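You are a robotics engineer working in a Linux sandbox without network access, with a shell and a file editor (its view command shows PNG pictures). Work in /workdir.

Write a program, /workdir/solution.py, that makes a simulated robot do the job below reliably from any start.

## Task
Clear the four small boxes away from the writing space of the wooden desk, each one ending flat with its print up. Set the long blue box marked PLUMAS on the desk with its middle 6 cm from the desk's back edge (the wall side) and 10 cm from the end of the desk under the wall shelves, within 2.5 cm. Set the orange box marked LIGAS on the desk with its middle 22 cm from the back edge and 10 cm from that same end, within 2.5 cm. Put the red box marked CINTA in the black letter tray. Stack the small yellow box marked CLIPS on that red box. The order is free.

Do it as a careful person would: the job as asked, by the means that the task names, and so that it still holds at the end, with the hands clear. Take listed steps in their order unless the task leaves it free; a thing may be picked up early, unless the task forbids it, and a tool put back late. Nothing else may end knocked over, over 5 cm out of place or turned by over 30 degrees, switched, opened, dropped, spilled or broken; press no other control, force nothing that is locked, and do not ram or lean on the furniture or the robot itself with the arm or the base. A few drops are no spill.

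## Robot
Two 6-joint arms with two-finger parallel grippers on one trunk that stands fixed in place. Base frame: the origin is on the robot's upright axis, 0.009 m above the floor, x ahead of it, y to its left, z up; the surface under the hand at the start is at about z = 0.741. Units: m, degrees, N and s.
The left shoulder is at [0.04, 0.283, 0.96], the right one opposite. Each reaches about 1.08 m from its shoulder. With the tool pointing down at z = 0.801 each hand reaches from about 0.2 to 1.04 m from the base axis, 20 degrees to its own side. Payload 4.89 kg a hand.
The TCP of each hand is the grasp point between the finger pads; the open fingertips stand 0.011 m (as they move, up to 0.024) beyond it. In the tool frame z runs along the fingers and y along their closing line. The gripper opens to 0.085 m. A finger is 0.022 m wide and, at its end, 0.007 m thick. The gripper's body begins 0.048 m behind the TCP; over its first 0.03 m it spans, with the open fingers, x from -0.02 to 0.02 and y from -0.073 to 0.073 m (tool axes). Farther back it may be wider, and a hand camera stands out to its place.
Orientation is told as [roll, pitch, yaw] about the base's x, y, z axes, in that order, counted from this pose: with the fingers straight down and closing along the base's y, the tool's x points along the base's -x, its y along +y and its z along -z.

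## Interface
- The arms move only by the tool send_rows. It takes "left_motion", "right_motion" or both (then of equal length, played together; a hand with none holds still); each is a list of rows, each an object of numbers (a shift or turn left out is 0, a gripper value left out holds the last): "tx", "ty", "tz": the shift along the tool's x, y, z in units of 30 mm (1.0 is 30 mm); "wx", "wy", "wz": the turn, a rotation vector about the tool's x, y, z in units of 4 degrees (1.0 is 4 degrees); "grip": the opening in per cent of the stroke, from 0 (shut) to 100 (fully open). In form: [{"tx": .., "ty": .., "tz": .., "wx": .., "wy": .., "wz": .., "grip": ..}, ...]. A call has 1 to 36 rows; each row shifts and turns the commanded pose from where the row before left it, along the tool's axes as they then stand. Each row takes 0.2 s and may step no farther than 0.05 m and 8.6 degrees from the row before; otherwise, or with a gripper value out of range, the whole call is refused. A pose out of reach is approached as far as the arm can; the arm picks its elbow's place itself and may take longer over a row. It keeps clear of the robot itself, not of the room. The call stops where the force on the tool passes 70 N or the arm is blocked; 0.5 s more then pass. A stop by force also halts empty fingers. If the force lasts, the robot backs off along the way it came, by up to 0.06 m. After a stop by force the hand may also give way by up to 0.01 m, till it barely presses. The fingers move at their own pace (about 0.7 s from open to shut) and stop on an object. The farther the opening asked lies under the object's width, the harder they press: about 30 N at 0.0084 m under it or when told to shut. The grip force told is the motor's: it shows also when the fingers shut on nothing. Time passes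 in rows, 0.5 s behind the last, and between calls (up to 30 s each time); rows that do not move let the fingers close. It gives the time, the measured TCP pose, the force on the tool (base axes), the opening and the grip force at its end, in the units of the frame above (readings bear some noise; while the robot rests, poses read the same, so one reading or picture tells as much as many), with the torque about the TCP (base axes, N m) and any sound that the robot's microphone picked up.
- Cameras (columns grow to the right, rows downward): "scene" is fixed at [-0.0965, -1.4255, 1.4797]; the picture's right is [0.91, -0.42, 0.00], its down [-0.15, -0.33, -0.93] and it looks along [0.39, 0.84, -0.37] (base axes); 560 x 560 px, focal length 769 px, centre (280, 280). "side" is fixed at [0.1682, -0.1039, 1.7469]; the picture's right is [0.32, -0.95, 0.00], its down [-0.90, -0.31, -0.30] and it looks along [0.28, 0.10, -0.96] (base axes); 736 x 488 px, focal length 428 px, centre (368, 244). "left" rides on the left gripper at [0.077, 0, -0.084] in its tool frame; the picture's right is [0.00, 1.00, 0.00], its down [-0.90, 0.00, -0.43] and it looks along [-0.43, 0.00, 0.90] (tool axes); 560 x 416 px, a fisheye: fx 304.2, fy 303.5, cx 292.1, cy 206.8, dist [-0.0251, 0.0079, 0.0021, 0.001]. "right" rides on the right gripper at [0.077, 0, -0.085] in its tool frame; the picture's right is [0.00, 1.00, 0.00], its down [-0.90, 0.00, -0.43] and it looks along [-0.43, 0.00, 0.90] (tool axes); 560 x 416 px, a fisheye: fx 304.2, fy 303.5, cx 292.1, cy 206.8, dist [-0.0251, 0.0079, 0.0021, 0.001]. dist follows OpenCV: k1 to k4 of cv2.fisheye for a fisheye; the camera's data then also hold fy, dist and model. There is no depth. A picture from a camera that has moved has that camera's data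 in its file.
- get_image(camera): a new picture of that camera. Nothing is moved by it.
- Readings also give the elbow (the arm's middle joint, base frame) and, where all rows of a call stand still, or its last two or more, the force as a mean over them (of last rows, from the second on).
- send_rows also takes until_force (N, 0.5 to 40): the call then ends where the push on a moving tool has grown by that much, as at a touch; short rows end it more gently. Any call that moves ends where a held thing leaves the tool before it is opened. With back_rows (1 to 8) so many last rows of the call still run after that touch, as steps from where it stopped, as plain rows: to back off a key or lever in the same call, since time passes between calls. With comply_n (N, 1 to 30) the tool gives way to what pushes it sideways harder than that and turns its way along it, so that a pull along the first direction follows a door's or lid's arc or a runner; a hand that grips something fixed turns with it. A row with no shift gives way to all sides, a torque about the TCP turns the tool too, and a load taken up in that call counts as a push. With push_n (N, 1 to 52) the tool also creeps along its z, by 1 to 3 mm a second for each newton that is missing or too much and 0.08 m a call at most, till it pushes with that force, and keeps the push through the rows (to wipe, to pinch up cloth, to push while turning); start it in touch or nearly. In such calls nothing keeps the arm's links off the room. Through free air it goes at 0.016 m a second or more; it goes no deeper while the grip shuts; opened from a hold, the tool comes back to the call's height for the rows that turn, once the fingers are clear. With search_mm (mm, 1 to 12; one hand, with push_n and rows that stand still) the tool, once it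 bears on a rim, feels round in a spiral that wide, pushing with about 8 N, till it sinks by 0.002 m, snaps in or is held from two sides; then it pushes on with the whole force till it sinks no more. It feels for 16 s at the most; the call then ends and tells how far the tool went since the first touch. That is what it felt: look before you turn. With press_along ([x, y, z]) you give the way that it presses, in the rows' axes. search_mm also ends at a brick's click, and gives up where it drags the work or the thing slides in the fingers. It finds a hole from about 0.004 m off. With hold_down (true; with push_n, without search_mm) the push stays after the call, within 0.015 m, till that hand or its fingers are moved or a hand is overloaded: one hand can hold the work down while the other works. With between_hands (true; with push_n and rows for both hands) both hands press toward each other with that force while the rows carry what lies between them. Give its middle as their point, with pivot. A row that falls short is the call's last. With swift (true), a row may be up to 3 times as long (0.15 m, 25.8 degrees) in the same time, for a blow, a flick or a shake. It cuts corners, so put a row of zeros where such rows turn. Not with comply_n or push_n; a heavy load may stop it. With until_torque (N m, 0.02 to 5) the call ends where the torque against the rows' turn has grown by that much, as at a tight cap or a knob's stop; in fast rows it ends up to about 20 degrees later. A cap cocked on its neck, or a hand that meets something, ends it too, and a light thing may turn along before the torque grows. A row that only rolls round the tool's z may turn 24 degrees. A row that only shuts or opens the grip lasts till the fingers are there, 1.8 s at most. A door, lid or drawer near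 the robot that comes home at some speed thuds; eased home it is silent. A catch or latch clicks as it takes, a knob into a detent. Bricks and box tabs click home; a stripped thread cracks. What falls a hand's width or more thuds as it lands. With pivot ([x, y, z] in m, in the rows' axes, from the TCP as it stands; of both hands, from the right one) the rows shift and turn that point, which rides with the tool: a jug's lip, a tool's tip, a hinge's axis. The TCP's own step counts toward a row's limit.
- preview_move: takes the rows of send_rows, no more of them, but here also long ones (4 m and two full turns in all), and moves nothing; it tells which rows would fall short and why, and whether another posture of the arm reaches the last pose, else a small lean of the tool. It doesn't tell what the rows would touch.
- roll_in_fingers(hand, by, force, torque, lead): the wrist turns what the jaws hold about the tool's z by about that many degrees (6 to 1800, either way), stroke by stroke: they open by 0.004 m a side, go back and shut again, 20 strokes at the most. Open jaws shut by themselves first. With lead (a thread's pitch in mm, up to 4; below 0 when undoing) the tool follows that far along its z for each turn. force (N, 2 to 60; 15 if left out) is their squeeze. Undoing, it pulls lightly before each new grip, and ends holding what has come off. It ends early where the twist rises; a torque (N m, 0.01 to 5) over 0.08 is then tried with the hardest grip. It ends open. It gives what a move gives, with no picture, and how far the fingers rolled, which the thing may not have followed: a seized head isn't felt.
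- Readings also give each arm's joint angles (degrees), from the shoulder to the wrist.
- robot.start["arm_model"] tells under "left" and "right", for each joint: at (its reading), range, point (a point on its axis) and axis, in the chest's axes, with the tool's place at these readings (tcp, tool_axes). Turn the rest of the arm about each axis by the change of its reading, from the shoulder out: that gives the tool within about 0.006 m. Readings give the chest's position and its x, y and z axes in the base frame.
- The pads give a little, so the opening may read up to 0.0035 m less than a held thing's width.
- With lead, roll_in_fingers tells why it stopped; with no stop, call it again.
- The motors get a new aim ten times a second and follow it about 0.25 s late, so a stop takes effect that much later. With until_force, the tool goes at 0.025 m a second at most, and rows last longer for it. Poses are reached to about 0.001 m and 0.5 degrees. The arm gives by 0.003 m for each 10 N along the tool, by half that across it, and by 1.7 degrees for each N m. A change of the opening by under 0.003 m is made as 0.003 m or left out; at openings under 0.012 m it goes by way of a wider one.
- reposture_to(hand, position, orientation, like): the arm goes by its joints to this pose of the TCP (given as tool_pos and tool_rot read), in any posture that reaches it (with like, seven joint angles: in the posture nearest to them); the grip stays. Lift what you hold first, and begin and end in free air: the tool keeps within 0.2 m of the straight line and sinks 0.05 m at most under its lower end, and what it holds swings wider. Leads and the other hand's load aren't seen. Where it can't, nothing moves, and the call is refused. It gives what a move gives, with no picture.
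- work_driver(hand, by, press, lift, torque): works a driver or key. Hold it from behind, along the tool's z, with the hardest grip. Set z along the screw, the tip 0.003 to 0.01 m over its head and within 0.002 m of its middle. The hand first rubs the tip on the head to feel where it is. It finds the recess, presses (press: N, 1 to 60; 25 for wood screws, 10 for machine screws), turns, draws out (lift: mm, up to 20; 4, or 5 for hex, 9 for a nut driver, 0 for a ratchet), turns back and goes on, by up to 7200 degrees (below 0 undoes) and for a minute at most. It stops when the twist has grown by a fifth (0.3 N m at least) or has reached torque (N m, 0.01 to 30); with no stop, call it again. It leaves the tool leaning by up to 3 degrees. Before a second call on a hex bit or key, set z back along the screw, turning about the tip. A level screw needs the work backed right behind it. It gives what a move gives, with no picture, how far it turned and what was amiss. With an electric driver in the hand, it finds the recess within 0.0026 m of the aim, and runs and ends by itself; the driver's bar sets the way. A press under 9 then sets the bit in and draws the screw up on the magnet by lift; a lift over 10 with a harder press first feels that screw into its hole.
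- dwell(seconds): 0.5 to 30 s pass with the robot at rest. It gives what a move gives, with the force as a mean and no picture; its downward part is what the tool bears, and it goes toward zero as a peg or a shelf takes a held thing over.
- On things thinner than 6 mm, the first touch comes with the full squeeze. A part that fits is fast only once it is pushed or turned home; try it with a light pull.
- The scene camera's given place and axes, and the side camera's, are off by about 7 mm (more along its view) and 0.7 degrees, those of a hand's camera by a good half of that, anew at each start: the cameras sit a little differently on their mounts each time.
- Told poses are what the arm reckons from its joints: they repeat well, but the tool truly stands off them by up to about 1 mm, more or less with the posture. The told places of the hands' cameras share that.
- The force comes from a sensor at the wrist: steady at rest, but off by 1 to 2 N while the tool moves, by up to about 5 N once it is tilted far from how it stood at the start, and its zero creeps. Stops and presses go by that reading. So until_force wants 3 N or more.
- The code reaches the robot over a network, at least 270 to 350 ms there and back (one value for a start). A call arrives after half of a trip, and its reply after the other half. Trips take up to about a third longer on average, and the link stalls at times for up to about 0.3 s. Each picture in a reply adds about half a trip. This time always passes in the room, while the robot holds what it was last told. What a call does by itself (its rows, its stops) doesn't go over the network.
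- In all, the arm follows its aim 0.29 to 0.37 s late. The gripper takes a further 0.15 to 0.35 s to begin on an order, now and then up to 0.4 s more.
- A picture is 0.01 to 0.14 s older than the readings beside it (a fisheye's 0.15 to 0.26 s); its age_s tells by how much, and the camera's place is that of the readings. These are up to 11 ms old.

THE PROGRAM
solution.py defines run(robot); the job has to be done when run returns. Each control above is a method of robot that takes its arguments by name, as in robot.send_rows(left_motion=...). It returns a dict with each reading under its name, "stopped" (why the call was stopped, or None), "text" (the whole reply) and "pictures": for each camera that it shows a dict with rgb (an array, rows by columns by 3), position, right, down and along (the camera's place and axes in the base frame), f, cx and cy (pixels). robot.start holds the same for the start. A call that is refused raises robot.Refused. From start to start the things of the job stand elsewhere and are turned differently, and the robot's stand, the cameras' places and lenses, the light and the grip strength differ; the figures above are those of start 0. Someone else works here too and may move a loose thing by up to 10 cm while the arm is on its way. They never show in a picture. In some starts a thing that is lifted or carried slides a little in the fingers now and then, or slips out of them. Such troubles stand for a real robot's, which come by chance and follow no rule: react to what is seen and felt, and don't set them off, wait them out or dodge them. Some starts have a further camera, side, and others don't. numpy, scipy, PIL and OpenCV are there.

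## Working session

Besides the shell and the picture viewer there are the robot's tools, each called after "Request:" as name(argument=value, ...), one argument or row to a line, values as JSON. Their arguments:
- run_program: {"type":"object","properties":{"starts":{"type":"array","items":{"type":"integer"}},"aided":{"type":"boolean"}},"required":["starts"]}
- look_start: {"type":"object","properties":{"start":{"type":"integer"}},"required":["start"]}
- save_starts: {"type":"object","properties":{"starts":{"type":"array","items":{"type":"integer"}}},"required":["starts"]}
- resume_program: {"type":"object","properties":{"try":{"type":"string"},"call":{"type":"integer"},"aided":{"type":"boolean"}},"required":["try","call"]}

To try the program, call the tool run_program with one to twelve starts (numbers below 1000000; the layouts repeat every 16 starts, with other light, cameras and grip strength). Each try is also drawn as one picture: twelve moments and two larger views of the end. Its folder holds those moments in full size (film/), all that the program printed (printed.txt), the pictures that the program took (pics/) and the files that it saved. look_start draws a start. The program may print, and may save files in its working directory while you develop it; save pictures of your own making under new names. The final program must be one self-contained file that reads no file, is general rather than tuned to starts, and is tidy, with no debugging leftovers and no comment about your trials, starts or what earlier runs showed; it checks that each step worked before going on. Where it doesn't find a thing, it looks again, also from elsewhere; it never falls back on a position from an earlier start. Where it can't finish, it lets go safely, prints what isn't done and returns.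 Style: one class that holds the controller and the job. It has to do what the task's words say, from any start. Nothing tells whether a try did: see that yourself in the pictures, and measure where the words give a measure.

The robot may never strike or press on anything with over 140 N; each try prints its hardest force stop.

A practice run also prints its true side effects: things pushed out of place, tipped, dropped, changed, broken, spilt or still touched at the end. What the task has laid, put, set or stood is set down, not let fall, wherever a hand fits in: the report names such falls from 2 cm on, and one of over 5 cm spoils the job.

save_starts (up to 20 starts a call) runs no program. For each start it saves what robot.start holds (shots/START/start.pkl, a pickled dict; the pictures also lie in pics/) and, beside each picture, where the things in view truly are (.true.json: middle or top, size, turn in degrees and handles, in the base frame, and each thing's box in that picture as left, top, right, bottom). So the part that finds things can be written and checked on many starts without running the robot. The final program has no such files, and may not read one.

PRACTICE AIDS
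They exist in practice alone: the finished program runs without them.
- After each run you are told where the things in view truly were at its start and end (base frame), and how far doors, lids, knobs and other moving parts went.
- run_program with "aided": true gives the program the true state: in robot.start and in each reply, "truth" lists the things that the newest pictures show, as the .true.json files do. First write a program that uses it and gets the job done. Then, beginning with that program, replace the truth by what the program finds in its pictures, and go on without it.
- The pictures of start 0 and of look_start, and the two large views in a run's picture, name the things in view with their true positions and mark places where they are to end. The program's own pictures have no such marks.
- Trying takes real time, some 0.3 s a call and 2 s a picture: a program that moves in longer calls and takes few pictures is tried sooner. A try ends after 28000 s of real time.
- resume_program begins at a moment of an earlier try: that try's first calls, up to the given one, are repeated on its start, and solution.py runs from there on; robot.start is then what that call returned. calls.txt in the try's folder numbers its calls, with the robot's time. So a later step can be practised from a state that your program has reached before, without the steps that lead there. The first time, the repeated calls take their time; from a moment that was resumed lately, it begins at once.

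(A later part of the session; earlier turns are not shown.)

View /workdir/pics/m19.png

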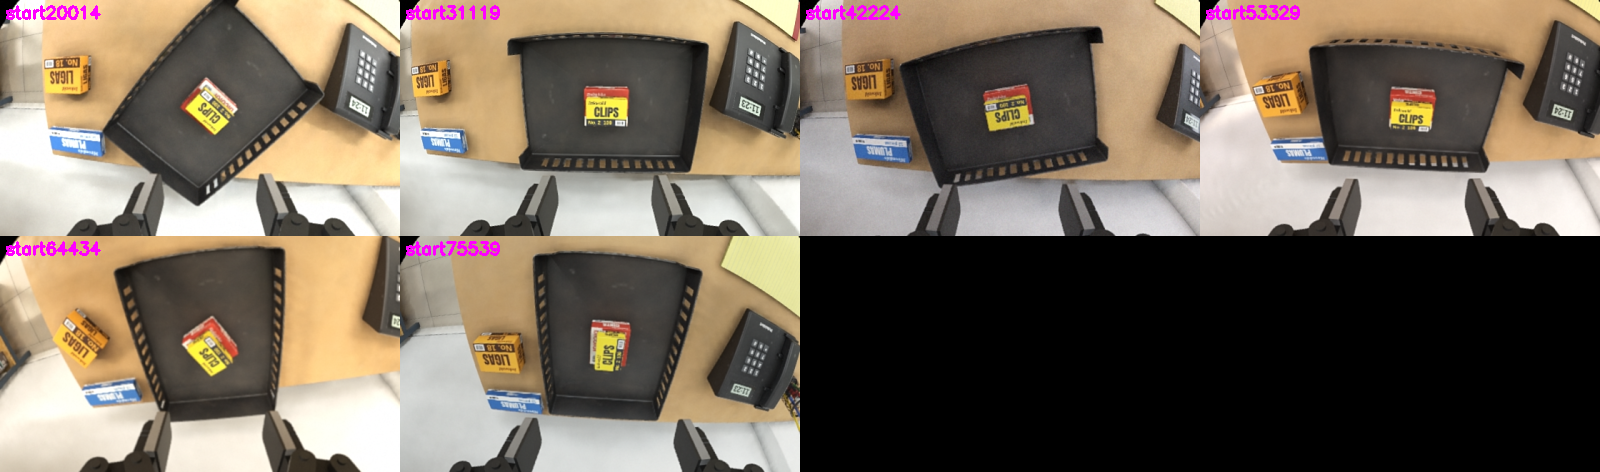

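View /workdir/pics/m20.png

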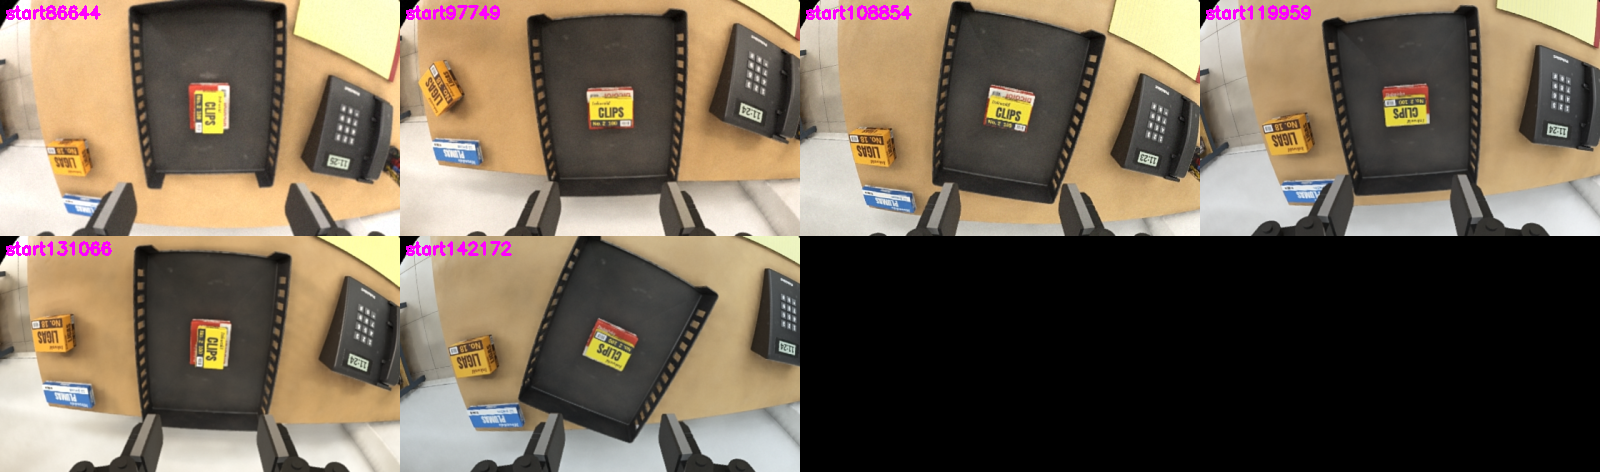

